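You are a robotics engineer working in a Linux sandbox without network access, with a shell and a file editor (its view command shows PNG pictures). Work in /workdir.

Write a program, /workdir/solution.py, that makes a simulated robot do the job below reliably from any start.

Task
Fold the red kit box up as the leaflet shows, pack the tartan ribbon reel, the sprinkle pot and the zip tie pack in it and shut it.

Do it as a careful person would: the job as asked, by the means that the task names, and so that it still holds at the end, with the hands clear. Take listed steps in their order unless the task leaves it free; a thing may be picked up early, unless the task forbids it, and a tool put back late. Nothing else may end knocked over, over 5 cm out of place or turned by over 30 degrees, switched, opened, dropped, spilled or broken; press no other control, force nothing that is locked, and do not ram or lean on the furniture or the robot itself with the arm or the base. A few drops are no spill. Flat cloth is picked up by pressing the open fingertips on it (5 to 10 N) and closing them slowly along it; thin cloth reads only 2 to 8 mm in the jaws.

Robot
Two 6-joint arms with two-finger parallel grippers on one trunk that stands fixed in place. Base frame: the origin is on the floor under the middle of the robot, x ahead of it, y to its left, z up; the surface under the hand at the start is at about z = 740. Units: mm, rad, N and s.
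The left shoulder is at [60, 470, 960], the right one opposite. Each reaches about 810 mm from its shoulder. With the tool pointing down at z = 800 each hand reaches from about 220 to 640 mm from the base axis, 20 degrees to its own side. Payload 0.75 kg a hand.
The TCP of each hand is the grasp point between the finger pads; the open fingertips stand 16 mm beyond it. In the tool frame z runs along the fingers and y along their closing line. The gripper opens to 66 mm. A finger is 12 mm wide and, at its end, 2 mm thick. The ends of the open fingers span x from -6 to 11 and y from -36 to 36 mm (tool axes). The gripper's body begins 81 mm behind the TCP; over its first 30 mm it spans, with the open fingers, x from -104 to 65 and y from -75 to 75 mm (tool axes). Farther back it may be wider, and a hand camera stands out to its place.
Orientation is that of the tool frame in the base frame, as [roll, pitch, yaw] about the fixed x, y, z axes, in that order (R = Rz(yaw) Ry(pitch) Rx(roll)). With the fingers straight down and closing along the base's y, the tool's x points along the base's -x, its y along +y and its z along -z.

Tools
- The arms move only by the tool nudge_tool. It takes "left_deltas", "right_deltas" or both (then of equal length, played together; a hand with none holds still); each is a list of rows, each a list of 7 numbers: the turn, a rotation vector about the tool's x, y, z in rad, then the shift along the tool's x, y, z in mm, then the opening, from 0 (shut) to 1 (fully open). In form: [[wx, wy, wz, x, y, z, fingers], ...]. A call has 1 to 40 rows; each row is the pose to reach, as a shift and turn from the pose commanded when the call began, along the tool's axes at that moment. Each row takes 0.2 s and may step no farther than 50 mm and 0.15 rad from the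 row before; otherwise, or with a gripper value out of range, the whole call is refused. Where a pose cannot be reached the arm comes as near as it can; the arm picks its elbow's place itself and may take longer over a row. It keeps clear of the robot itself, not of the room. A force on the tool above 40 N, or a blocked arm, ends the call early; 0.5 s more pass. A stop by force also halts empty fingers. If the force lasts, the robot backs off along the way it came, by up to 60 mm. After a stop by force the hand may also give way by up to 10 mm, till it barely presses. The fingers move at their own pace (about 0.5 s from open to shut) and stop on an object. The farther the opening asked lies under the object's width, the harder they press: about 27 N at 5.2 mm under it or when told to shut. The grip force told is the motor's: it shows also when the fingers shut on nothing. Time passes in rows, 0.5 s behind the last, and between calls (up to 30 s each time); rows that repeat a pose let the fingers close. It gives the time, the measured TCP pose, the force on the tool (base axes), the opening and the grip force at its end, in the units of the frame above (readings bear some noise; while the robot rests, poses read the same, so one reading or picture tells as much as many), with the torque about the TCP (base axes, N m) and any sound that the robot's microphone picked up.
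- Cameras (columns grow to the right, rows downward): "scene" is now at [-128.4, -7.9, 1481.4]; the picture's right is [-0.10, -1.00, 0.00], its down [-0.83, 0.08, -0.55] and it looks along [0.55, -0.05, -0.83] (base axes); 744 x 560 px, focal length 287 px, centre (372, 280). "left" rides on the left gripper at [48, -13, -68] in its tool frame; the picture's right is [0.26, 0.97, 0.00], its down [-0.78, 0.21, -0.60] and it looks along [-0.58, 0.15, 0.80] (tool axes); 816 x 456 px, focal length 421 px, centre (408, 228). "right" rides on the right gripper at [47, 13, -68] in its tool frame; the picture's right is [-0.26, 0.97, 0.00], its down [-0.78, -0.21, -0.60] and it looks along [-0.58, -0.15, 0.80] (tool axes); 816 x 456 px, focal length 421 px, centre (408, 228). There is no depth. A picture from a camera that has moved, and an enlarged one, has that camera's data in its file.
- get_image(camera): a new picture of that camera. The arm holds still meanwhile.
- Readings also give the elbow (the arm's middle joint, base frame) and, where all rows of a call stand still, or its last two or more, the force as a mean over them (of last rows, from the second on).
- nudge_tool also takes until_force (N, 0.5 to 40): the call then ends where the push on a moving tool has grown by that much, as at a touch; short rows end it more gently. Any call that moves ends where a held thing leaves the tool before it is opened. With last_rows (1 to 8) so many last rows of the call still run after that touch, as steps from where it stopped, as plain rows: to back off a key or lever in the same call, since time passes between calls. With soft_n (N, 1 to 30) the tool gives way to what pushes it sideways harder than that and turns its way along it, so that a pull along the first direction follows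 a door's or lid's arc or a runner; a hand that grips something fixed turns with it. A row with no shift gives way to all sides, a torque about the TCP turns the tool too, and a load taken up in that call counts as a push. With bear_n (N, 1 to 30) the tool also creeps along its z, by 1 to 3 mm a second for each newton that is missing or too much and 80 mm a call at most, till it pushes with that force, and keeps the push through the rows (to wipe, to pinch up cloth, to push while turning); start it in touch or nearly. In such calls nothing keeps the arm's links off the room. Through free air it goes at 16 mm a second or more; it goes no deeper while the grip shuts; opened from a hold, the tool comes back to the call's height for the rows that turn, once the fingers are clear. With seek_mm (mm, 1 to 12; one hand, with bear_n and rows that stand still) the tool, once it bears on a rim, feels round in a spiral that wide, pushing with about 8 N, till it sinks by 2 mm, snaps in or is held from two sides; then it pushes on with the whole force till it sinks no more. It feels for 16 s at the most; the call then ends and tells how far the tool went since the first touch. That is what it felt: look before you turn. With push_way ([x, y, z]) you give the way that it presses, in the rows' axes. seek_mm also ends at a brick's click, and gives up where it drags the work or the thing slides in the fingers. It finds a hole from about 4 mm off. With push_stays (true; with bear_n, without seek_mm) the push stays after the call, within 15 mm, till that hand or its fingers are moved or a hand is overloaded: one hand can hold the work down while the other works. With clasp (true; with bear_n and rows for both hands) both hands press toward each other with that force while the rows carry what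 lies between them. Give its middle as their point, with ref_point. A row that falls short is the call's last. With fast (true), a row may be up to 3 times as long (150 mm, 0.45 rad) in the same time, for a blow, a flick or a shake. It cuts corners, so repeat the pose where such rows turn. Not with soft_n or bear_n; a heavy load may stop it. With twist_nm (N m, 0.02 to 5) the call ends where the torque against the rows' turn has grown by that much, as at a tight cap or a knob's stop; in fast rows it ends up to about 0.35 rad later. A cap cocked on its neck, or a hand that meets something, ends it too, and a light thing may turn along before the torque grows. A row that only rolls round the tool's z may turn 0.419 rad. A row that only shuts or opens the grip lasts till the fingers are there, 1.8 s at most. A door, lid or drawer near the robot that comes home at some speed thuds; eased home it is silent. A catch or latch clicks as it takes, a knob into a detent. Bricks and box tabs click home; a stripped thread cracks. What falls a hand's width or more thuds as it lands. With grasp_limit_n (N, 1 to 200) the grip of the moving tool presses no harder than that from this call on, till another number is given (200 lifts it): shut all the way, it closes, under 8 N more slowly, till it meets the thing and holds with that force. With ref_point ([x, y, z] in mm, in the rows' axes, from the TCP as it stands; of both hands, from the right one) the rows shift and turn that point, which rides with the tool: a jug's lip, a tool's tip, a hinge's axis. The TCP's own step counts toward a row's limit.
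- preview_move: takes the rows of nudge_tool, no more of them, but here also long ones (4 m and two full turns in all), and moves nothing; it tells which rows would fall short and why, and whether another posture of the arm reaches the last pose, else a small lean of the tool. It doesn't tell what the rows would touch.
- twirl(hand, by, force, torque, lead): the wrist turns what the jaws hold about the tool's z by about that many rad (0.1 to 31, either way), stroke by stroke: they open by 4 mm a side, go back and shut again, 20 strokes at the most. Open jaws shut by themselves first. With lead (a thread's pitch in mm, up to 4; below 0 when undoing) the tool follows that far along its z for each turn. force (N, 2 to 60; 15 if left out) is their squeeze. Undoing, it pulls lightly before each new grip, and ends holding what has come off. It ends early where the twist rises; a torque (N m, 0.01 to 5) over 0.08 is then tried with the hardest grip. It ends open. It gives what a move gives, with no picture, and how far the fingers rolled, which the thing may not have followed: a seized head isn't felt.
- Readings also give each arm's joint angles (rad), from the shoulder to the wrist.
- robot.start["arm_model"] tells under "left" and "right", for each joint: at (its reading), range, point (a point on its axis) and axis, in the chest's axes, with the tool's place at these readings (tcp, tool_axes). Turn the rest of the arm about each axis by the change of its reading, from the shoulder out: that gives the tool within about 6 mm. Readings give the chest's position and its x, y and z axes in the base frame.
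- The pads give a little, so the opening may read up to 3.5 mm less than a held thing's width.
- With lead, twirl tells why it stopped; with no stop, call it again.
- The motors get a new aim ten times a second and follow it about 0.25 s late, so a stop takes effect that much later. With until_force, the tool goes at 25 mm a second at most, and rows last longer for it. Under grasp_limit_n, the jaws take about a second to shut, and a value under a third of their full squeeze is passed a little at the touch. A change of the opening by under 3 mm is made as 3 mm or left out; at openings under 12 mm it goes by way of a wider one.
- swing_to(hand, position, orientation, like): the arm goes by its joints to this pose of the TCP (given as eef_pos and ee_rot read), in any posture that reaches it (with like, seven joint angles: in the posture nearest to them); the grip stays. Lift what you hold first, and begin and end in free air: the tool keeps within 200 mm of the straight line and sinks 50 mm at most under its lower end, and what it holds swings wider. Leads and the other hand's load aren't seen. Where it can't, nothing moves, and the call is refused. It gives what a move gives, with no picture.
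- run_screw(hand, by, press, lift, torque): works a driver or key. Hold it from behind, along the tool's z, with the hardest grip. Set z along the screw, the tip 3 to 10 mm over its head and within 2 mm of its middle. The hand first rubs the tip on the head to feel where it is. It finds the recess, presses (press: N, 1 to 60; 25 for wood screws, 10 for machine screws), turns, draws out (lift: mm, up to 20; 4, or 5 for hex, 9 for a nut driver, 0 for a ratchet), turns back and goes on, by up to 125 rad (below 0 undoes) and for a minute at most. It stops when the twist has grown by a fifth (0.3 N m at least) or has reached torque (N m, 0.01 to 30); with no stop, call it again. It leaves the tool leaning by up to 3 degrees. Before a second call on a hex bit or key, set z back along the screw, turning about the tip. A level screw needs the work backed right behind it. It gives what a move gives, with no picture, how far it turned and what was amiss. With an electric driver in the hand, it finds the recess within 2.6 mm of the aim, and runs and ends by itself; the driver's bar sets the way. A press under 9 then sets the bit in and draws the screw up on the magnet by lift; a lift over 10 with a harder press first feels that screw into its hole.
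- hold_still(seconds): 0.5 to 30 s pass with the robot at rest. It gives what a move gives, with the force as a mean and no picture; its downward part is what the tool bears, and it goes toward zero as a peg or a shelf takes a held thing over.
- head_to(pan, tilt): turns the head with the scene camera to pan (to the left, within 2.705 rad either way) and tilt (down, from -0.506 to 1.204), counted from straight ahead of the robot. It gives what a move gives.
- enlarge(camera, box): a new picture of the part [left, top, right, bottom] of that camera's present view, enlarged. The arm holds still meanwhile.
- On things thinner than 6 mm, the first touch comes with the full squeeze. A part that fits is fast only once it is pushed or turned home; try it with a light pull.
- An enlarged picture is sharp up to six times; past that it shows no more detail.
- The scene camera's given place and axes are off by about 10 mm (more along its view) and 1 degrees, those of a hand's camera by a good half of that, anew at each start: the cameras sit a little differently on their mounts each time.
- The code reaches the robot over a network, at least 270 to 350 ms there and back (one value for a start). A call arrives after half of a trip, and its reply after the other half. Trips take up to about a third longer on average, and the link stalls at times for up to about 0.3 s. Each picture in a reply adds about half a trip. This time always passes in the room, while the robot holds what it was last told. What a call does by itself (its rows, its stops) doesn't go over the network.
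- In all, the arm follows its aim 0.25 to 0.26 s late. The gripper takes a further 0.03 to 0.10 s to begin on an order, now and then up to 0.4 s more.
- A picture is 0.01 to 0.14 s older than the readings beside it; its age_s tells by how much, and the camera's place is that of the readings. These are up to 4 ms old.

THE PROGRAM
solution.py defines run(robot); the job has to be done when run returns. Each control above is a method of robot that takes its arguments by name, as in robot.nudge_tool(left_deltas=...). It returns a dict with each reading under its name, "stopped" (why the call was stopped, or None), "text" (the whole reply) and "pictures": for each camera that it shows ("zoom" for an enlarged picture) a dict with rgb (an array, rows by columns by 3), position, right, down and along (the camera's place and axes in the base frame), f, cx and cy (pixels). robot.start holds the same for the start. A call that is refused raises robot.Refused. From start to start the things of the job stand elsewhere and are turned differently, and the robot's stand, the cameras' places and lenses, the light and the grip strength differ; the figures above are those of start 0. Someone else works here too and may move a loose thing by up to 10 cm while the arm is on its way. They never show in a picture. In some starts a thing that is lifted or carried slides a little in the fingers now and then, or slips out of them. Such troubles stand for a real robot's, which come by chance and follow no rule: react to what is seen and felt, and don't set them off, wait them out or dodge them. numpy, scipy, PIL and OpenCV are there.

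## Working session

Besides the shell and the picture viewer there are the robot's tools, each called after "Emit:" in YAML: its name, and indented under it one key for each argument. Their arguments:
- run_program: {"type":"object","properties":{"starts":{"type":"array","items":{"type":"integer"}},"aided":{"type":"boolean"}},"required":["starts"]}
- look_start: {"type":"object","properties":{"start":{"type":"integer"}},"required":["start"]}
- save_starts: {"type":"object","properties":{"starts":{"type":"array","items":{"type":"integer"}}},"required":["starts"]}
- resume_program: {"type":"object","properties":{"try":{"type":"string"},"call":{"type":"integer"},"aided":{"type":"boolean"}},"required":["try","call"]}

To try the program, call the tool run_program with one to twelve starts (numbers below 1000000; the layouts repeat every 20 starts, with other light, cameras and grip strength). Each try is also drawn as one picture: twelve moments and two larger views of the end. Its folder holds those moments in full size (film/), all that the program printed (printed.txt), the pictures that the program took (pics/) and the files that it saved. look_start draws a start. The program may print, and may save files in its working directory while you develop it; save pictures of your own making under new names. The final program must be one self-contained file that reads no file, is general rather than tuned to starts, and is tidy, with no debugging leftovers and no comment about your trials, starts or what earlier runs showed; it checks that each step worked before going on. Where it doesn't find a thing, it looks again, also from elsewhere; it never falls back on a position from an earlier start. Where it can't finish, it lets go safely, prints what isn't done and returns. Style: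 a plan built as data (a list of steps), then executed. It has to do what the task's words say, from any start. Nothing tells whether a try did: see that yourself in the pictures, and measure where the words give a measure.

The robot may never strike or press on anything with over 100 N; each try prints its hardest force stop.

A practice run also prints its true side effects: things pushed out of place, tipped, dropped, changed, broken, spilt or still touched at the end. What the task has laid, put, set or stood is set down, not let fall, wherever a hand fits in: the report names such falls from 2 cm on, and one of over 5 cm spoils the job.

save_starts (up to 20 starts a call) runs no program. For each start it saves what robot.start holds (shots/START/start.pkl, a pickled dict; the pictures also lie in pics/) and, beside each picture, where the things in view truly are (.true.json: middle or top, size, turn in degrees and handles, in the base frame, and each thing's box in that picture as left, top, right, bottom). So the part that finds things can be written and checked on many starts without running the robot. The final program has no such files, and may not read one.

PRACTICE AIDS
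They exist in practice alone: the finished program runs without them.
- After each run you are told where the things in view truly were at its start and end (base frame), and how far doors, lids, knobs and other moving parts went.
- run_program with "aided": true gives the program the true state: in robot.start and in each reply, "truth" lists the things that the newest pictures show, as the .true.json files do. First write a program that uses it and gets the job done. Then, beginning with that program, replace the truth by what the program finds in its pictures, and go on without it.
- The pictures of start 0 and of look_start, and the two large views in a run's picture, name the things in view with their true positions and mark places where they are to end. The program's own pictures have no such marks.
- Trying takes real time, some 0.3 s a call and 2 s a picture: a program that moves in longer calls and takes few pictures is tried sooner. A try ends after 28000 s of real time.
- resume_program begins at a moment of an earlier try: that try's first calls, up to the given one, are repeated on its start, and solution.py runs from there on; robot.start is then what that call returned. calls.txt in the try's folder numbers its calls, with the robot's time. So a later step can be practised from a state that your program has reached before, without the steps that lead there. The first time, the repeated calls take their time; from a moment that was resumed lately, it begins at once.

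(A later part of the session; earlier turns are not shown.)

```bash
cd /workdir && cat src/a_base.py src/z_run.py src/d_sight.py src/e_table.py
```

```text
"""Folds the red kit box as its leaflet shows, packs the three trims in it and shuts it.

The box is followed in the scene camera as a jointed model, and the flat blank serves as
the target on which cameras and arms are calibrated. One hand holds the box down while
the other folds. Card springs back, so each crease is bent past its angle and then looked
at again. PLAN, at the end of the file, lists the steps.

Lengths are in mm and forces in N; creases and leans are in degrees, joints in rad.
"""
import re
from collections import namedtuple
from functools import partial
from itertools import product

import cv2
import numpy as np
from scipy.optimize import least_squares
from scipy.spatial.transform import Rotation

TABLE = 740.0
X, Y, UP = np.eye(3)
NOTHING = np.zeros(3)
DOWN = np.diag([-1.0, 1.0, -1.0])


class Stuck(Exception):
    """A step cannot go on the way it was planned."""


# ---------------------------------------------------------------------------- geometry

def sin(degrees):
    return np.sin(np.radians(degrees))


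def cos(degrees):
    return np.cos(np.radians(degrees))


def tan(degrees):
    return np.tan(np.radians(degrees))


def norm(v):
    return np.linalg.norm(v, axis=-1)


def unit(v):
    v = np.asarray(v, float)
    return v / (norm(v)[..., None] + 1e-12)


def cross(a, b):
    return np.array([a[1] * b[2] - a[2] * b[1], a[2] * b[0] - a[0] * b[2],
                     a[0] * b[1] - a[1] * b[0]])


def spin(axis, angle):
    """Rotation about a unit axis by an angle in rad."""
    x, y, z = axis
    K = np.array([[0, -z, y], [z, 0, -x], [-y, x, 0]])
    return np.eye(3) + np.sin(angle) * K + (1 - np.cos(angle)) * K @ K


def turn(axis, degrees):
    return spin(axis, np.radians(degrees))


def rotvec(R):
    return Rotation.from_matrix(R).as_rotvec()


def frame(z, y):
    """Orientation with the given z axis and a y axis as near as can be to the given one."""
    z = unit(z)
    y = unit(y - z * (z @ y))
    return np.array([cross(y, z), y, z]).T


def pose(R, p):
    T = np.eye(4)
    T[:3, :3], T[:3, 3] = R, p
    return T


def on_table(x, y, yaw):
    return pose(turn(UP, yaw), (x, y, TABLE))


def heading(T):
    return np.degrees(np.arctan2(T[1, 0], T[0, 0]))


def twist(x):
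    """Pose from a rotation vector and a shift."""
    return pose(spin(unit(x[:3]), norm(x[:3])), x[3:6])


def inv(T):
    return pose(T[:3, :3].T, -T[:3, :3].T @ T[:3, 3])


def apply(T, points):
    return np.asarray(points, float) @ T[:3, :3].T + T[:3, 3]


def shifted(T, by):
    return pose(T[:3, :3], T[:3, 3] + by)


def between(A, B, t):
    step = twist(np.r_[rotvec(A[:3, :3].T @ B[:3, :3]) * t, NOTHING])
    return shifted(A @ step, (B[:3, 3] - A[:3, 3]) * t)


def count_steps(A, B, length, angle):
    """How many steps of at most this length and angle (rad) lead from pose A to pose B."""
    need = max(norm(B[:3, 3] - A[:3, 3]) / length, norm(rotvec(A[:3, :3].T @ B[:3, :3])) / angle)
    return max(1, int(np.ceil(need - 1e-6)))


def line(A, B, length, angle):
    n = count_steps(A, B, length, angle)
    return [between(A, B, k / n) for k in range(1, n + 1)]


def block_distance(points, low, high):
    """Signed distance of points from an axis-aligned block."""
    d = np.maximum(np.asarray(low) - points, points - np.asarray(high))
    return norm(np.maximum(d, 0)) + np.minimum(d.max(-1), 0)


# ---------------------------------------------------------------------------- the plan
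# A step says what it is to do, how, how to look at what came of it, when it is done, and
# which earlier steps a failed try may undo.

Step = namedtuple('Step', 'text act look done undoes', defaults=((),))
TRIES = 5


def creases(guesses):
    return partial(measure, guesses=guesses)


def folding(name, act, low, high, least, others={}):
    """A crease is done at its least angle, or a degree under that for each try made."""
    return Step(f'fold the {name}', act, creases({name: (low, high), **others}),
                lambda job: job.angles[name] >= least - job.attempt)


def packing(name):
    return Step(f'pack the {name}', partial(pack, name=name), partial(find_item, name=name),
                lambda job: name in job.packed)


def make_plan(job):
    """The steps in the leaflet's order; first comes the side for which the blank lies better."""
    order = ('right', 'left') if job.box[0, 3] > 385 else ('left', 'right')
    standing = {'lid': (-15, 50), 'back wall': (10, 55)}
    sides = [folding(f'{side} side', partial(fold_side, side=side), 0, 112, 92,
                     dict.fromkeys(family(f'{side} side')[1:], (-70, 10))) for side in order]
    ears = [folding(f'{side} {end} ear', partial(fold_ear, side=side, end=end), -60, 110, least,
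                    {f'{side} side': (70, 104)})
            for side in order[::-1] for end, least in (('back', 88), ('front', 79))]
    lift = Step('lift the lid off the table', lift_lid, creases({}),
                lambda job: flap_edge(job)[2] > 8)
    lid_folds = [*(folding(f'{side} wing', partial(fold_wing, side=side), 0, 110, 92,
                           {**standing, 'flap': (-40, 60)}) for side in ('right', 'left')),
                 folding('flap', fold_flap, -40, 85, 35, standing)]
    return [
        *sides,
        *ears,
        Step('raise the front wall', raise_front,
             creases({'front wall': (0, 45), 'wall top': (0, 24)}), front_is_up),
        Step('tuck the inner wall in', tuck_front, look_at_roll, roll_is_down),
        lift,
        Step('raise the back wall', raise_back, creases({'back wall': (0, 50), 'lid': (0, 50)}),
             lambda job: job.angles['back wall'] > 18, [lift]),
        *lid_folds,
        *map(packing, ITEMS),
        Step('shut the lid', shut_lid, look_at_lid, lid_is_shut, lid_folds)]


PREPARATION = [Step('find the blank', calibrate, lambda job: None, lambda job: job.calibrated)]


def attempt(job, step):
    """Makes one try at a step and looks at what came of it; says whether that could be seen."""
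    try:
        try:
            step.act(job)
        except Moved:
            let_go(job, *SIGN)
        except Stuck as trouble:
            print(f'Trying to {step.text}: {trouble}.')
            back_off(job)
        step.look(job)
        return True
    except Stuck as trouble:
        print(f'After trying to {step.text}: {trouble}.')
        return False


def execute(job, steps):
    """Carries the steps out in their order; gives those that are left undone."""
    for k, step in enumerate(steps):
        seen, tries, job.attempt = True, 0, 0
        while not (seen and step.done(job)):
            if tries == TRIES:
                return steps[k:]
            if tries:
                execute(job, step.undoes)
            job.attempt = tries
            seen = attempt(job, step)
            job.attempt = tries = tries + 1
    return []


def run(robot):
    job = Job(robot)
    undone = execute(job, PREPARATION) or execute(job, make_plan(job))
    if undone:
        try:
            back_off(job)
        except Stuck as trouble:
            print(f'Parking the hands: {trouble}.')
        print('Not done: ' + '; '.join(step.text for step in undone)
              + ('.' if job.calibrated else '; and so all of the job.'))
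# ---------------------------------------------------------------------------- seeing the box

FINGER_BLACK = 66
RIMS = rim_samples(5.0)
BORDERS = {name: np.linspace(c, np.roll(c, -1, 0), 10, axis=1).reshape(-1, 3)
           for name, c in CORNERS.items()}
Edges = namedtuple('Edges', 'panel point pixel normal tan mask')
Fit = namedtuple('Fit', 'camera angles seen share score')


def camera_pose(picture):
    axes = np.array([picture['right'], picture['down'], picture['along']]).T
    return pose(Rotation.from_matrix(axes).as_matrix(), picture['position'])


def sample(image, pixels):
    at = (pixels - 0.5).astype(np.float32)
    return cv2.remap(image, at[..., 0], at[..., 1], cv2.INTER_LINEAR,
                     borderMode=cv2.BORDER_REPLICATE)


def disc(size):
    return cv2.getStructuringElement(cv2.MORPH_ELLIPSE, (size, size))


def peaks(strength, good, reach):
    """For each row, the offset from its middle of the best good peak, and whether it has one."""
    offsets = np.arange(strength.shape[1]) - strength.shape[1] // 2
    merit = np.where(good, strength / (1 + (2 * offsets / reach) ** 2), 0)[:, 1:-1]
    merit *= (strength[:, 1:-1] >= strength[:, :-2]) & (strength[:, 1:-1] >= strength[:, 2:])
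    rows, k = np.arange(len(merit)), merit.argmax(1) + 1
    a, b, c = (strength[rows, k + d] for d in (-1, 0, 1))
    return offsets[k] + np.clip((a - c) / np.minimum(a - 2 * b + c, -1e-6) / 2, -1, 1), \
        merit[rows, k - 1] > 0


class View:
    """A picture, with how red each pixel is and where the robot's dark parts hide the scene.

    Where a camera shows the card pale, the redness is raised to make up for that.
    """

    def __init__(self, picture, black=0):
        self.f, self.centre = picture['f'], np.array([picture['cx'], picture['cy']])
        self.camera = camera_pose(picture)
        self.rgb = cv2.GaussianBlur(picture['rgb'].astype(np.float32), (0, 0), 0.7)
        self.size = np.array(self.rgb.shape[1::-1])
        red, green, blue = cv2.split(self.rgb)
        self.chroma = red - green
        glare = 1 + 0.6 * np.clip((red - 215) / 40, 0, 1)
        redness = glare * self.chroma / (red + green + 20)
        usual = np.append(redness[(redness > 0.2) & (np.abs(green - blue) < self.chroma / 4)], 1)
        self.red = np.minimum(redness / np.clip(np.median(usual) / 0.41, 0.7, 1), 0.42)
        grey = (self.red < 0.24) & (self.red > -0.1)
        dark = self.rgb.max(2) < np.where(grey, np.where(self.near_platform(), 120, 80), black)
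        dark = cv2.morphologyEx(np.uint8(dark), cv2.MORPH_OPEN, disc(7))
        self.hidden = np.float32(cv2.dilate(dark, disc(9)))
        self.card = np.clip((self.red - 0.26) / 0.08, -1, 1) * (1 - self.hidden)

    def project(self, camera, points):
        d = (points - camera[:3, 3]) @ camera[:3, :3]
        return self.centre + self.f * d[..., :2] / np.maximum(d[..., 2:], 1)

    def cast(self, camera, pixels, z):
        """Where the rays through pixels meet the level z."""
        d = (np.asarray(pixels, float) - self.centre) / self.f @ camera[:3, :2].T + camera[:3, 2]
        return camera[:3, 3] + d * (z - camera[2, 3]) / d[..., 2:]

    def near_platform(self):
        """Which pixels may show the robot's own platform."""
        pixels, eye = 4 * np.indices(self.size // 4).T + 1.5, self.camera[:3, 3]
        hits = np.array([self.cast(self.camera, pixels, z[2]) for z in PLATFORM[1:]])
        ahead = (hits - eye) @ self.camera[:3, 2] > 0
        near = (ahead & (hits[..., 0] < PLATFORM.high[0] + 20)).any(0)
        return cv2.resize(np.uint8(near), self.size.tolist(), interpolation=cv2.INTER_NEAREST) > 0

    def inside(self, pixels, border=3):
        return ((pixels > border) & (pixels < self.size - border)).all(-1)

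    def edges(self, camera, angles):
        """Where the box, seen from this pose in its frame, shows red against something else."""
        F, eye = places(angles), camera[:3, 3]
        eyes = np.einsum('kji,kj->ki', F[:, :3, :3], eye - F[:, :3, 3])
        face = np.where(eyes[:, 2] > CARD / 2, CARD, 0)
        mask = np.zeros(self.size[::-1], np.uint8)
        for name, T, z in zip(NAMES, F, face):
            border = apply(T, BORDERS[name] + z * UP)
            border = border[(border - eye) @ camera[:3, 2] > 10]
            if len(border):
                cv2.fillPoly(mask, [np.int32((self.project(camera, border) - 0.5) * 8)], 1, shift=3)

        k, point, way, cut = RIMS
        out = np.cross(way, UP)
        near, far = point + face[k, None] * UP, point + (CARD - face[k, None]) * UP
        local = np.array([near, far, near + way, near + out])
        world = np.einsum('nij,mnj->mni', F[k, :3, :3], local) + F[k, :3, 3]
        at, behind, ahead, beside = self.project(camera, world)
        rays = (world[0] - eye) @ F[:, :3, :3]
        hit = (CARD / 2 - eyes[:, 2:]) / (rays[..., 2] + 1e-9)
        spots = eyes[:, None, :2] + hit[..., None] * rays[..., :2]
        within = (spots @ HULLS[:, :, :2].transpose(0, 2, 1) + HULLS[:, None, :, 2] < 1).all(2)
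        within &= (hit > 0) & (hit < 1 - 2 / norm(world[0] - eye))
        within[k, np.arange(len(k))] = False
        seen = ~within.any(0) & self.inside(at) & ((world[0] - eye) @ camera[:3, 2] > 30)

        normal = unit((ahead - at)[:, ::-1] * (1, -1))
        band = cut & (((eyes[k] - near) * out).sum(1) > 0)
        normal *= np.sign(((beside - at + band[:, None] * (behind - at)) * normal).sum(1))[:, None]
        width = band * ((behind - at) * normal).sum(1)
        band &= (width > 1.2) & ((world[3] - world[0])[:, 2] > 0.45)
        blurred = np.where(band | (width <= 0), 0, 1.5 / np.maximum(width, 2.5))[:, None]
        near, at = near + blurred * (far - near), at + blurred * (behind - at)

        def covered(pixels):
            column, row = np.clip(pixels, 0, self.size - 1).astype(int).T
            return mask[row, column] > 0

        first = seen & covered(at - 2.5 * normal) & (band | ~covered(at + 2.5 * normal))
        second = seen & band & covered(behind + 2.5 * normal)
        return Edges(np.r_[k[first], k[second]], np.r_[near[first], far[second]],
                     np.r_[at[first], behind[second]], np.r_[normal[first], -normal[second]],
                     np.r_[band[first], band[second]], mask)

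    def profiles(self, edges, reach):
        """Across each edge: how sharply red falls off, where that can be card, and if in sight."""
        offsets = np.arange(-reach - 3, reach + 3.5)
        pixels = edges.pixel[:, None] + offsets[:, None] * edges.normal[:, None]
        red, hidden = sample(self.red, pixels), sample(self.hidden, pixels)[:, 2:-2] > 0.5
        hidden |= ~self.inside(pixels[:, 2:-2])
        level = np.where(edges.tan[:, None], red, sample(self.chroma, pixels))
        fall, inner = level[:, 1:-3] - level[:, 3:-1], level[:, :-4]
        outer = np.minimum(level[:, 3:-1], level[:, 4:]) / np.where(edges.tan, .72, .55)[:, None]
        good = (red[:, :-4] > 0.28) & (fall > inner / 8) & (outer < inner) & ~hidden
        return fall, good, ~hidden[:, reach + 1]

    def match(self, edges, reach):
        """The edges that have a partner in the picture, moved to the partner's pixel."""
        if not len(edges.panel):
            return edges
        offset, found = peaks(*self.profiles(edges, reach)[:2], reach)
        edges = edges._replace(pixel=edges.pixel + offset[:, None] * edges.normal)
        return Edges(*(column[found] for column in edges[:-1]), edges.mask)

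    def judge(self, camera, angles, reach=2):
        """How well a guess explains the picture, and the share of its edges that are there."""
        edges = self.edges(camera, angles)
        if not len(edges.panel):
            return -np.inf, 0
        _, good, shown = self.profiles(edges, reach)
        found = (good[:, 1:-1].any(1) & shown).sum()
        area = cv2.mean(self.card, edges.mask)[0] * cv2.countNonZero(edges.mask)
        scale = self.f / norm(camera[:3, 3])
        return found - 0.45 * shown.sum() + area / (60 * scale ** 2), found / max(shown.sum(), 40)

    def refine(self, camera, angles, slack, hinge_slack, reaches):
        """Fits the camera's pose in the box frame and the creases to the picture's edges.

        slack says how far the box may turn (rad) and shift, hinge_slack how far a crease may.
        """
        prior = np.r_[slack, np.radians(np.ones(len(HINGES)) * hinge_slack) + 1e-6]
        total, doubt, angles = np.zeros(len(prior)), prior, dict(angles)
        for reach in reaches:
            found = self.match(self.edges(camera, angles), reach)
            if len(found.panel) < 12:
                break
            F = places(angles)
            P = np.einsum('nij,nj->ni', F[found.panel, :3, :3], found.point) + F[found.panel, :3, 3]
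            d = (P - camera[:3, 3]) @ camera[:3, :3]
            slope = np.c_[found.normal, -(found.normal * d[:, :2]).sum(1) / d[:, 2]]
            slope = self.f * slope / d[:, 2:] @ camera[:3, :3].T
            J = [np.cross(P, slope), slope]
            for j, name in enumerate(HINGES):
                lever = P - apply(F[j + 1], PANELS[name].hinge)
                axis = F[j + 1, :3, :3] @ cross(PANELS[name].way, UP)
                J.append((np.cross(lever, slope) @ axis * CARRIED[found.panel, j])[:, None])
            J = np.hstack(J) * prior
            error = ((found.pixel - self.project(camera, P)) * found.normal).sum(1)
            step = np.zeros(len(prior))
            for width in np.geomspace(reach, max(reach / 5, 0.7), 6):
                weighted = J.T / (1 + ((error - J @ step) / width) ** 2) ** 2 / (2 * width) ** 2
                covariance = np.linalg.inv(weighted @ J + np.eye(len(prior)))
                step = covariance @ (weighted @ error - total)
            total, doubt = total + step, np.sqrt(np.diag(covariance)) * prior
            camera = inv(twist(step[:6] * prior[:6])) @ camera
            for name, change in zip(HINGES, np.degrees(step[6:] * prior[6:])):
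                angles[name] += change
        score, share = self.judge(camera, angles)
        edges = self.edges(camera, angles)
        support = CARRIED[self.match(edges, 2).panel].sum(0) / (CARRIED[edges.panel].sum(0) + 4)
        seen = {name for name, d, s in zip(HINGES, np.degrees(doubt[6:]), support)
                if d < 3 and s > 0.35}
        return Fit(camera, angles, seen, share, score)


SLIDING = np.array([.001, .001, .05, 12, 12, .3])
PLAN_X, PLAN_Y = np.mgrid[40:860:5.0, -880:640:5.0]


def plan_view(view, image):
    """An image laid out on the table's plane, on the grid PLAN_X, PLAN_Y."""
    pixels = view.project(view.camera, np.dstack([PLAN_X, PLAN_Y, np.full_like(PLAN_X, TABLE)]))
    return sample(image, pixels) * view.inside(pixels)


def follow(view, camera, angles, guesses):
    """Fits the box to a view; guesses gives the range in which to look for some creases.

    If the first of these isn't found, they are gone through again, and then from their lowest.
    """
    def scan(start):
        fit = view.refine(camera, start, SLIDING, 0.7, (24, 12, 6, 3))
        for name, (low, high) in guesses.items():
            step = 1.2 if name in BACK[:2] else 3
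            tries = [{**fit.angles, name: a} for a in np.arange(low, high + step, step)]
            best = max(tries, key=lambda guess: view.judge(fit.camera, guess, 3)[0])
            fit = view.refine(fit.camera, best, SLIDING, slack, (8, 4))
        return view.refine(fit.camera, fit.angles, SLIDING, slack, (6, 3, 3))

    slack = np.array([15 if name in guesses else 0.7 for name in HINGES])
    found = scan({**angles, **{name: (low + high) / 2 for name, (low, high) in guesses.items()
                               if not low - 10 < angles[name] < high + 10}})
    for start in (found.angles, {name: span[0] for name, span in guesses.items()}):
        if not shows(found.seen, guesses):
            found = max(found, scan({**angles, **start}), key=lambda fit: fit.score)
    return found


def shows(seen, guesses):
    """Whether the crease that matters, the first of the guesses, is among those seen."""
    return seen >= set(list(guesses)[:1])


def search(view, angles, near, yaws):
    """The likeliest places of the box on the whole table; near is where it last was."""
    seen, found = np.float32(plan_view(view, view.card)), []
    for yaw in yaws:
        B, shape = on_table(*near, yaw), np.zeros((181, 181), np.uint8)
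        for name, F in zip(NAMES, places(angles)):
            pixels = view.project(view.camera, apply(B @ F, CORNERS[name]))
            cells = (view.cast(view.camera, pixels, TABLE)[:, :2] - near) / 5 + 90
            cv2.fillPoly(shape, [np.int32(cells[:, ::-1] * 8)], 1, shift=3)
        template = np.float32(shape * 2.0 - cv2.dilate(shape, disc(7)))
        scores = cv2.matchTemplate(np.pad(seen, 90), template, cv2.TM_CCORR)
        cell = np.unravel_index(scores.argmax(), scores.shape)
        found.append((scores[cell], PLAN_X[cell], PLAN_Y[cell], yaw))
    return [on_table(*spot[1:]) for spot in sorted(found, reverse=True)[:3]]


# ---------------------------------------------------------------------------- seeing the table
# A mark is an outline on a thing inside of which a tint is stronger than outside. Where
# the outline faces the camera it lies lower by its drop; where not, it counts by its back.

Block = namedtuple('Block', 'pose low high')
Mark = namedtuple('Mark', 'tint rim out drop back', defaults=(0, 1))
Shape = namedtuple('Shape', 'block marks')
TINTS = {'light': lambda r, g, b: np.log(np.minimum(np.minimum(r, g), b) + 10) / 0.12,
         'dark': lambda r, g, b: -np.log(np.maximum(np.maximum(r, g), b) + 10) / 0.5,
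         'yellow': lambda r, g, b: np.maximum(np.minimum(r, g) - b, 0) / (r + g + b + 30) / 0.1,
         'blue': lambda r, g, b: np.maximum(b - np.maximum(r, 0.8 * g), 0) / (r + g + b + 30) / 0.08}


def circle(radius, z, facing=1):
    angles = np.arange(0, 360, 12)
    out = np.c_[cos(angles), sin(angles), 0 * angles]
    return radius * out + z * UP, facing * out


def oblong(tint, placed, low, high, drop=0):
    """A block whose top face shows as a rectangle of this tint."""
    t = np.linspace(0.08, 0.92, 10)
    rim = np.r_[np.c_[t, 0 * t], np.c_[t, 0 * t + 1], np.c_[0 * t, t], np.c_[0 * t + 1, t]]
    rim = low + np.c_[rim, np.ones(len(rim))] * np.subtract(high, low)
    out = np.repeat([-Y, Y, -X, X], len(t), 0)
    return Shape(Block(placed, low, high), [Mark(tint, rim, out, drop)])


def cylinder(radius, height, *marks):
    return Shape(Block(SUPPORTED, (-radius, -radius, 0), (radius, radius, height)), marks)


SUPPORTED = pose(np.eye(3), 3.5 * UP)
PLATFORM = Block(np.eye(4), (-400, -700, 765), (182, 700, 836))
LEAFLET = oblong('light', pose(turn(Y, 27 - 90), NOTHING), (0, -210, -70), (297, 210, 0))
TRAY = oblong('light', np.eye(4), (-140, -80, -60), (140, 80, 12))
ITEMS = {
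    'tartan ribbon reel': cylinder(28, 25, Mark('light', *circle(28, 25), 1, 0.05),
                                   Mark('dark', *circle(28, 1), 0, 0.001)),
    'sprinkle pot': cylinder(25, 26, Mark('blue', *circle(25, 26), 7),
                             Mark('blue', *circle(19, 26, -1))),
    'zip tie pack': oblong('yellow', SUPPORTED, (-55, -18, 0), (55, 18, 20), 20)}


def spot_shape(view, shape, spans, widths):
    """Where, among the spans of x, y and yaw, a shape fits a view best: its block and a merit."""
    tints = {mark.tint: TINTS[mark.tint](*cv2.split(view.rgb)) for mark in shape.marks}
    for width in widths:
        places = np.array(list(product(*spans[:2], [0])))
        found = []
        for yaw in spans[2]:
            T, merit = on_table(0, 0, yaw) @ shape.block.pose, 0
            eye = apply(inv(T), view.camera[:3, 3] - places.mean(0))
            for tint, rim, out, drop, back in shape.marks:
                facing = (unit(eye - rim) * out).sum(1) > 0.1
                rim, weight = rim - np.outer(facing, drop * UP), np.where(facing, 1, back)
                points = apply(T, [rim - width * out, rim + width * out])
                inner, outer = view.project(view.camera, points[:, None] + places[:, None])
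                step = np.clip(sample(tints[tint], inner) - sample(tints[tint], outer), -0.4, 1)
                merit += step * view.inside(inner) @ weight / weight.sum() / len(shape.marks)
            found.append((merit.max(), *places[merit.argmax(), :2], yaw))
        merit, *best = max(found)
        spans = [middle + np.arange(-4, 5) * np.ptp(span[:2]) / 3 if len(span) > 1 else span
                 for middle, span in zip(best, spans)]
    return shape.block._replace(pose=on_table(*best) @ shape.block.pose), merit


def red_heaps(view, B):
    """Blocks for the large red things that lie beside the flat blank."""
    blank = np.zeros(PLAN_X.shape, np.uint8)
    cells = (box_points(B, FLAT)[:, 1::-1] - (PLAN_Y[0, 0], PLAN_X[0, 0])) / 5
    cv2.fillConvexPoly(blank, cv2.convexHull(np.int32(cells)), 1)
    red = np.uint8((plan_view(view, view.card) > 0.3) & (cv2.dilate(blank, disc(9)) == 0))
    count, labels = cv2.connectedComponents(cv2.morphologyEx(red, cv2.MORPH_CLOSE, disc(7)))
    heaps = [np.c_[PLAN_X[labels == k], PLAN_Y[labels == k]] for k in range(1, count)]
    return [Block(np.eye(4), (*heap.min(0), TABLE - 60), (*heap.max(0), TABLE + 60))
            for heap in heaps if len(heap) > 300]
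```

```bash
cd /workdir && cat src/b_arm.py src/c_box.py src/f_rig.py
```

```text
# ---------------------------------------------------------------------------- the arms

SIGN = {'left': -1.0, 'right': 1.0}
OTHER = {'left': 'right', 'right': 'left'}
SHOULDER = {hand: np.array([60, -470 * s, 960.0]) for hand, s in SIGN.items()}
JOINT_LOW = np.array([-3.054, -1.815, 0.035, -3.054, -1.832, -3.054])
JOINT_HIGH = np.array([3.054, 1.221, 3.106, 3.054, 2.199, 3.054])
FLANGE = np.array([[0, 0, 1.0], [0, 1, 0], [-1, 0, 0]])
UPPER_ARM, CRANK, FOREARM, HAND = np.hypot(60, 300), np.arctan2(60, 300), 300.0, 200.0
FULL_GAP = 66.0
TIP_Z, TIP_X = 15.6, (-2.84, 7.06)

# How the soft joints fall short: sag per N m of weight, friction band, stiffness in N m/rad.
SAG = np.array([0, 2.85, 1.5, 9, 5, 0]) * 1e-3
BAND = np.array([3, 12.5, 8, 3, 5, 3.3]) * 1e-3
BAND_PER_LOAD = np.array([0, 1, 0, 0, 0, 0]) * 1e-3
STIFFNESS = np.array([150, 265, 227, 100, 150, 30.0])


def linkage(hand, q):
    """The tool's pose, and a point on each joint's axis and that axis."""
    s, shoulder = SIGN[hand], SHOULDER[hand]
    R0 = spin(UP, s * q[0])
    elbow = shoulder + R0 @ spin(Y, q[1]) @ (60, 0, 300)
    R2 = R0 @ spin(Y, q[1] + q[2] - np.pi / 2)
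    wrist = elbow + FOREARM * R2[:, 0]
    R3 = R2 @ spin(X, s * q[3])
    R5 = R3 @ spin(Y, q[4]) @ spin(X, s * q[5])
    points = np.array([shoulder, shoulder, elbow, wrist, wrist, wrist])
    axes = np.array([s * UP, R0[:, 1], R0[:, 1], s * R2[:, 0], R3[:, 1], s * R5[:, 0]])
    return pose(R5 @ FLANGE, wrist + HAND * R5[:, 0]), points, axes


def fk(hand, q):
    return linkage(hand, q)[0]


def ik(hand, T, near=None):
    """Joint angles (elbow up) for a tool pose, or None where it is out of reach."""
    s, d = SIGN[hand], T[:3, 3] - HAND * T[:3, 2] - SHOULDER[hand]
    out, far = np.hypot(d[0], d[1]), norm(d)
    if far > UPPER_ARM + FOREARM - 1:
        return None
    spread = np.clip((UPPER_ARM ** 2 + far ** 2 - FOREARM ** 2) / (2 * UPPER_ARM * far), -1, 1)
    upper = np.pi / 2 - np.arctan2(d[2], out) - np.arccos(spread)
    fore = np.arctan2(UPPER_ARM * np.cos(upper) - d[2], out - UPPER_ARM * np.sin(upper))
    swing = np.arctan2(d[1], d[0])
    M = (spin(UP, swing) @ spin(Y, fore)).T @ T[:3, :3] @ FLANGE.T
    rolls = s * np.arctan2((M[1, 0], M[0, 1]), (-M[2, 0], M[0, 2]))
    q = np.array([s * swing, upper - CRANK, fore - upper + CRANK + np.pi / 2,
                  rolls[0], np.arccos(np.clip(M[0, 0], -1, 1)), rolls[1]])
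    if near is None:
        return q
    flipped = q * (1, 1, 1, 1, -1, 1) - np.pi * np.sign(q) * (0, 0, 0, 1, 0, 1)
    return min(q, flipped, key=lambda option: np.abs(option - near).sum())


def margin(q):
    """How far a posture keeps from the joints' limits."""
    return -1 if q is None else min((q - JOINT_LOW).min(), (JOINT_HIGH - q).min())


def tip(gap=0, side=0):
    """A fingertip (side 1 or -1), or the point between the two, in the tool frame."""
    return np.array([np.mean(TIP_X), side * gap / 2, TIP_Z])


def jacobian(hand, q):
    T, points, axes = linkage(hand, q)
    return np.r_[np.cross(axes, apply(T, tip()) - points).T / 1000, axes.T]


def weight_torques(hand, q):
    T, points, axes = linkage(hand, q)
    torques = np.zeros(6)
    for kg, middle, joints in ((0.9, points[2], 2), (0.55, points[3], 4),
                               (0.9, apply(T, (-8, 0, -110)), 6)):
        levers = (np.cross(UP, middle - points) * axes).sum(1)
        torques[:joints] += 9.81e-3 * kg * levers[:joints]
    return torques


def hand_outline(hand):
    """Points on the hand's surface in the tool frame, and how each moves as the jaws open."""
    fingers = [(x, side * y, TIP_Z - d, side / 2) for d in (0, 10, 22, 36, 50, 66, 86)
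               for side in (1, -1) for x in (TIP_X[0] - .365 * min(d, 70), TIP_X[1] + .194 * d)
               for y in (.1 * d, 1.75 + .46 * min(d, 62))]
    rail = product((-25, 25), np.linspace(-75, 75, 7), (-76, -102), [0])
    camera = [(x, 13 * SIGN[hand] + y, z, 0) for x, z in ((38, -62), (65, -82), (60, -110))
              for y in (-22, 22)]
    motor = product((-104, -65), (-30, 30), (-90, -135), [0])
    return np.array([*fingers, *rail, *camera, *motor], float)


HAND_OUTLINE = {hand: hand_outline(hand) for hand in SIGN}


def hand_points(hand, gap):
    """The hand's outline at an opening; the first 24 points lie near the fingertips."""
    return HAND_OUTLINE[hand][:, :3] + HAND_OUTLINE[hand][:, 3:] * gap * Y


def arm_spheres(hand, q, gap):
    """Spheres (x, y, z, radius) that stand in for the hand and the forearm."""
    T, points, _ = linkage(hand, q)
    spheres = [(0, side * (gap / 2 + y), z, r) for side in (1, -1)
               for y, z, r in ((2, 8, 8), (7, -12, 14), (13, -35, 21), (17, -60, 27))]
    spheres += [(0, y, -88, 28) for y in (-55, -28, 0, 28, 55)]
    spheres += [(48, 13 * SIGN[hand], -84, 30), (-48, 0, -112, 32), (-80, 0, -112, 32),
                (0, 0, -125, 42), (0, 0, -165, 42), (0, 0, -205, 48)]
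    spheres = np.array(spheres, float)
    forearm = points[3] + np.outer((.15, .35, .55, .75, 1), points[2] - points[3])
    return np.r_[np.c_[apply(T, spheres[:, :3]), spheres[:, 3]], np.c_[forearm, [45] * 5]]


def sphere_gap(A, B):
    return (norm(A[:, None, :3] - B[None, :, :3]) - A[:, None, 3] - B[None, :, 3]).min()


# ---------------------------------------------------------------------------- the box
# The box frame has its origin under the middle of the base, y toward the lid and x toward
# the right side. Panels are given as they lie in the flat blank; 0 degrees is flat.

CARD = 3.0
Panel = namedtuple('Panel', 'parent hinge way outline')


def box_panels():
    def across(parent, y, way, half):
        return Panel(parent, (0, y, CARD / 2), way * Y, half + [(-a, b) for a, b in half[::-1]])

    panels = {
        'base': across(None, 0, 0, [(96.4, -101.7), (96.4, 101.7)]),
        'front wall': across('base', -101.7, -1, [(97.5, -152.6), (97.5, -101.7)]),
        'wall top': across('front wall', -152.6, -1, [(93, -159.5), (93, -152.6)]),
        'inner wall': across('wall top', -159.5, -1, [
            (35, -207.5), (37, -210.5), (69, -210.5), (71, -207.5), (90.3, -207.5), (93, -159.5)]),
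        'back wall': across('base', 101.7, 1, [(96, 101.7), (96, 152.7)]),
        'lid': across('back wall', 152.7, 1, [(92, 152.7), (92, 346)]),
        'flap': across('lid', 346, 1, [(86.5, 346), (75.5, 389)])}
    for side, s in (('right', 1), ('left', -1)):
        for name, parent, hinge, way, outline in (
                ('side', 'base', (96.4, 0), s * X,
                 [(96.4, -98.3), (146.6, -98.3), (146.6, 98.3), (96.4, 98.3)]),
                ('front ear', f'{side} side', (121, -98.3), -Y,
                 [(99.4, -157.3), (134.5, -157.3), (144.3, -138), (144.3, -98.3), (99.4, -98.3)]),
                ('back ear', f'{side} side', (121, 98.3), Y,
                 [(99.4, 98.3), (144.5, 98.3), (144.5, 137), (135, 156.3), (99.4, 156.3)]),
                ('wing', 'lid', (92, 250), s * X,
                 [(92, 158.5), (100, 160), (109, 166), (117.5, 176), (126, 189.5), (134.5, 206),
                  (134.5, 322.5), (92, 338.5)])):
            panels[f'{side} {name}'] = Panel(parent, (s * hinge[0], hinge[1], CARD / 2), way,
                                             [(s * x, y) for x, y in outline][::s])
    return panels


PANELS = box_panels()
NAMES = list(PANELS)
HINGES = NAMES[1:]
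FLAT = dict.fromkeys(HINGES, 0.0)
CORNERS = {name: np.c_[p.outline, np.zeros(len(p.outline))] for name, p in PANELS.items()}
ROLL = ('front wall', 'wall top', 'inner wall')
BACK = ('back wall', 'lid', 'flap')
WINGS = ('right wing', 'left wing')


def carries(hinge, name):
    """Whether a panel moves with a hinge."""
    return name == hinge or name is not None and carries(hinge, PANELS[name].parent)


def family(hinge):
    return [name for name in NAMES if carries(hinge, name)]


CARRIED = np.array([[carries(hinge, name) for hinge in HINGES] for name in NAMES])


def place(name, angles):
    """Pose of a panel in the box frame; creases that are not given lie flat."""
    return np.eye(4) if name == 'base' else place(PANELS[name].parent, angles) @ bend(name, angles)


def bend(name, angles):
    panel = PANELS[name]
    R = turn(cross(panel.way, UP), angles.get(name, 0))
    return pose(R, panel.hinge - R @ panel.hinge)


def places(angles):
    """Poses of all panels, in the order of NAMES."""
    found = {'base': np.eye(4)}
    for name in HINGES:
        found[name] = found[PANELS[name].parent] @ bend(name, angles)
    return np.array(list(found.values()))


def rim_samples(spacing):
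    """Points along every outline: panel, point, direction, and whether the edge is a cut."""
    rows = []
    for k, name in enumerate(NAMES):
        creases = [p for n, p in PANELS.items() if name in (n, p.parent) and p.parent]
        for a, b in zip(CORNERS[name], np.roll(CORNERS[name], -1, 0)):
            cut = not any(abs((a - p.hinge) @ p.way) + abs((b - p.hinge) @ p.way) < 1
                          for p in creases)
            n = int(norm(b - a) / spacing + .3)
            rows += [(k, a + (b - a) * (i + .5) / n, unit(b - a), cut) for i in range(n)]
    return [np.array(column) for column in zip(*rows)]


def hull_planes():
    """For each panel, lines (a, b, c) that all have a x + b y + c < 0 inside it."""
    planes = np.tile([0, 0, -1.0], (len(NAMES), 8, 1))
    for k, name in enumerate(NAMES):
        hull = cv2.convexHull(np.float32(PANELS[name].outline))[:, 0]
        out = unit((np.roll(hull, -1, 0) - hull)[:, ::-1] * (1, -1))
        planes[k, :len(hull)] = np.c_[out, -(out * hull).sum(1)]
    return planes


HULLS = hull_planes()


OUTLINE = rim_samples(18.0)


def box_points(B, angles):
    """Points along all edges of the box when it stands at B."""
    F = (B @ places(angles))[OUTLINE[0]]
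    return np.einsum('nij,nj->ni', F[:, :3, :3], OUTLINE[1]) + F[:, :3, 3]


# ---------------------------------------------------------------------------- the robot at work

RESET = 'the commanded pose is now the measured one'


class Moved(Stuck):
    """The box is not where the step expected it."""


def read_pose(reply, hand):
    R = Rotation.from_euler('xyz', reply[f'{hand}_ee_rot']).as_matrix()
    return pose(R, reply[f'{hand}_eef_pos'])


class Arm:
    """What an arm is aiming at, and what is known of its errors."""

    def __init__(self, hand, start):
        self.hand, self.command = hand, read_pose(start, hand)
        self.q, self.gap, self.push = ik(hand, self.command), FULL_GAP, NOTHING
        self.way, self.trim, self.offsets = np.zeros((3, 6))
        self.tool, self.adrift = np.eye(4), False
        self.mount = self.told_mount = inv(self.command) @ camera_pose(start['pictures'][hand])

    def goal(self):
        return fk(self.hand, self.q + self.offsets) @ self.tool

    def solve(self, T):
        """The joint readings at which the tool is truly at T."""
        q = ik(self.hand, T @ inv(self.tool))
        if margin(q) < 0.03:
            raise Stuck(f'the {self.hand} hand does not reach')
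        return q - self.offsets

    def aim(self, q, push):
        """The pose to command so that the soft joints come to q while the hand pushes."""
        self.way = np.clip(self.way + (q - self.q) / 0.0015, -1, 1)
        self.q, self.push = q, push
        load = weight_torques(self.hand, q)
        friction = self.way * (BAND + BAND_PER_LOAD * np.abs(load))
        spring = jacobian(self.hand, q)[:3].T @ push / STIFFNESS
        return fk(self.hand, q + self.trim - SAG * load + friction + spring)

    def rebase(self, q):
        """After a stop the robot holds the arm where it is; the command for that is a guess."""
        self.command = fk(self.hand, q - 0.85 * SAG * weight_torques(self.hand, q))
        self.adrift = True

    def spheres(self):
        return arm_spheres(self.hand, self.q + self.offsets, self.gap)


class Job:
    """The robot, and all that is known of the box and the things around it."""

    def __init__(self, robot):
        self.robot, self.reply = robot, robot.start
        self.arms = {hand: Arm(hand, robot.start) for hand in SIGN}
        self.scene, self.scene_mount = View(robot.start['pictures']['scene']), np.eye(4)
        self.box, self.angles = None, dict(FLAT)
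        self.calibrated = self.levelled = False
        self.things, self.items, self.packed = {'platform': PLATFORM}, {}, {}
        self.clicks = self.stops = self.attempt = 0

    def call(self, name, **arguments):
        try:
            reply = getattr(self.robot, name)(**arguments)
        except self.robot.Refused as refusal:
            raise Stuck(f'{name} was refused: {refusal}')
        self.clicks += sum(text.count('click') for text in re.findall('heard.*', reply['text']))
        if 't' in reply:
            self.reply = reply
        stops = max([self.stops, *map(int, re.findall(r'stops so far: (\d+)', reply['text']))])
        if stops > self.stops or RESET in reply['text']:
            for hand, arm in self.arms.items():
                arm.rebase(self.joints(hand))
        if stops > self.stops:
            self.stops = stops
            self.halt(SIGN, 'a hand was blocked')
        return reply

    def halt(self, hands, why):
        for hand in hands:
            self.arms[hand].q, self.arms[hand].push = self.joints(hand), NOTHING
        raise Stuck(why)

    def reading(self, hand, name):
        return self.reply[f'{hand}_{name}']

    def joints(self, hand):
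        coarse = np.delete(self.reading(hand, 'joint angles'), 2)
        fine = ik(hand, read_pose(self.reply, hand), coarse)
        return coarse if fine is None else fine

    def where(self, hand):
        """Where the tool truly is."""
        arm = self.arms[hand]
        return fk(hand, self.joints(hand) + arm.offsets) @ arm.tool

    def wait(self, seconds):
        self.call('hold_still', seconds=float(seconds))

    def swing(self, hand, T):
        """Moves through free air to an absolute pose, from which all later rows count."""
        arm = self.arms[hand]
        command = arm.aim(arm.solve(T), NOTHING)
        self.call('swing_to', hand=hand, position=command[:3, 3].tolist(),
                  orientation=Rotation.from_matrix(command[:3, :3]).as_euler('xyz').tolist(),
                  like=np.insert(arm.q, 2, 0).tolist())
        arm.command, arm.adrift = command, False

    def play(self, paths, carrying=False, **options):
        """Takes hands along equally long paths of (true pose, opening, push)."""
        rows = []
        for points in zip(*paths.values()):
            moves = [(self.arms[h], self.arms[h].q, self.arms[h].solve(T), gap, push)
                     for h, (T, gap, push) in zip(paths, points)]
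            parts = int(max(np.abs(new - old).max() for _, old, new, *_ in moves) / 0.125) + 1
            for t in np.arange(1, parts + 1) / parts:
                rows.append({arm.hand: (arm.aim(old + (new - old) * t, push), gap)
                             for arm, old, new, gap, push in moves})
            for arm, *_, gap, _ in moves:
                arm.gap = gap
        holding = {hand: (arm.command, arm.gap) for hand, arm in self.arms.items()
                   if hand not in paths and arm.push.any()}
        for _ in range(6):
            rows = self.send(rows, options)
            if rows is None:
                return
            if carrying or 'left the tool' not in self.reply['text']:
                break
            if holding:
                self.send([holding] * 2, {})
        self.halt(paths, f'a move ended early ({self.reply["stopped"] or "out of reach"})')

    def send(self, rows, options):
        """Sends rows of commanded poses in calls of allowed size; gives those left after a stop."""
        while rows:
            last, sent = {hand: self.arms[hand].command for hand in rows[0]}, []
            deltas = {f'{hand}_deltas': [] for hand in last}
            while rows and len(sent) < 40:
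                n = max(count_steps(last[h], T, 48, 0.145) for h, (T, _) in rows[0].items())
                sent.append(rows.pop(0) if n == 1 else
                            {h: (between(last[h], T, 1 / n), gap) for h, (T, gap) in rows[0].items()})
                for hand, (T, gap) in sent[-1].items():
                    D, last[hand] = inv(self.arms[hand].command) @ T, T
                    row = np.r_[rotvec(D[:3, :3]), D[:3, 3], np.clip(gap / FULL_GAP, 0, 1)]
                    deltas[f'{hand}_deltas'].append(row.tolist())
            reply = self.call('nudge_tool', **deltas, **options)
            if RESET not in reply['text']:
                for hand in last:
                    self.arms[hand].command = last[hand]
            if reply['stopped'] or 'out of reach' in reply['text']:
                row = re.search(r'in row (\d+)', reply['text'])
                return sent[int(row.group(1)) - 1 if row else 0:] + rows
        return None

    def picture(self, camera):
        return self.call('get_image', camera=camera)['pictures'][camera]

    def overview(self):
        self.scene = View(self.picture('scene'))
        self.scene.camera = self.scene.camera @ self.scene_mount
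        return self.scene

    def zoom(self, points, border):
        """An enlarged view from the scene camera that takes in the points."""
        pixels, size = self.scene.project(self.scene.camera, points), self.scene.size
        low, high = pixels.min(0) - border, pixels.max(0) + border
        half = np.clip(((high - low) / size).max(), 1 / 6, 1) * size / 2
        middle = np.clip((low + high) / 2, half, size - half)
        box = np.round(np.r_[middle - half, middle + half]).astype(int).tolist()
        view = View(self.call('enlarge', camera='scene', box=box)['pictures']['zoom'])
        view.camera = view.camera @ self.scene_mount
        return view

    def hand_view(self, hand):
        view = View(self.picture(hand), FINGER_BLACK)
        view.camera = self.where(hand) @ self.arms[hand].mount
        return view

    def look(self, guesses={}, *rivals):
        """Finds the box and the guessed creases anew; gives the creases that could be seen.

        Rivals are other guesses at the same creases; whichever fits best counts.
        """
        def fitted(B, border):
            view = self.zoom(np.concatenate([box_points(B, state) for state in states]), border)
            fits = [follow(view, inv(B) @ view.camera, self.angles, option) for option in options]
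            return max(fits, key=lambda fit: fit.score), view

        options = (guesses, *rivals)
        states = [{**self.angles, **{name: span[k] for name, span in option.items()}}
                  for option in options for k in (0, 1)] + [self.angles]
        fit, view = fitted(self.box, 8)
        if fit.share < 0.7:
            yaws = heading(self.box) + np.arange(-48, 49, 4)
            spots = search(self.overview(), self.angles, self.box[:2, 3], yaws)[:2]
            fit, view = max((fit, view), *(fitted(B, 12) for B in spots),
                            key=lambda pair: pair[0].share)
            if fit.share < 0.55:
                raise Stuck('the box is not to be seen')
        B = view.camera @ inv(fit.camera)
        self.box = on_table(B[0, 3], B[1, 3], heading(B))
        self.angles.update({name: fit.angles[name] for name in guesses if name in fit.seen})
        return fit.seen

    def check_box(self):
        """Follows a small shift of the box; a large one calls for a new plan."""
        before = self.box
        self.look()
        if count_steps(before, self.box, 14, 0.09) > 1:
            raise Moved('the box has moved')
```

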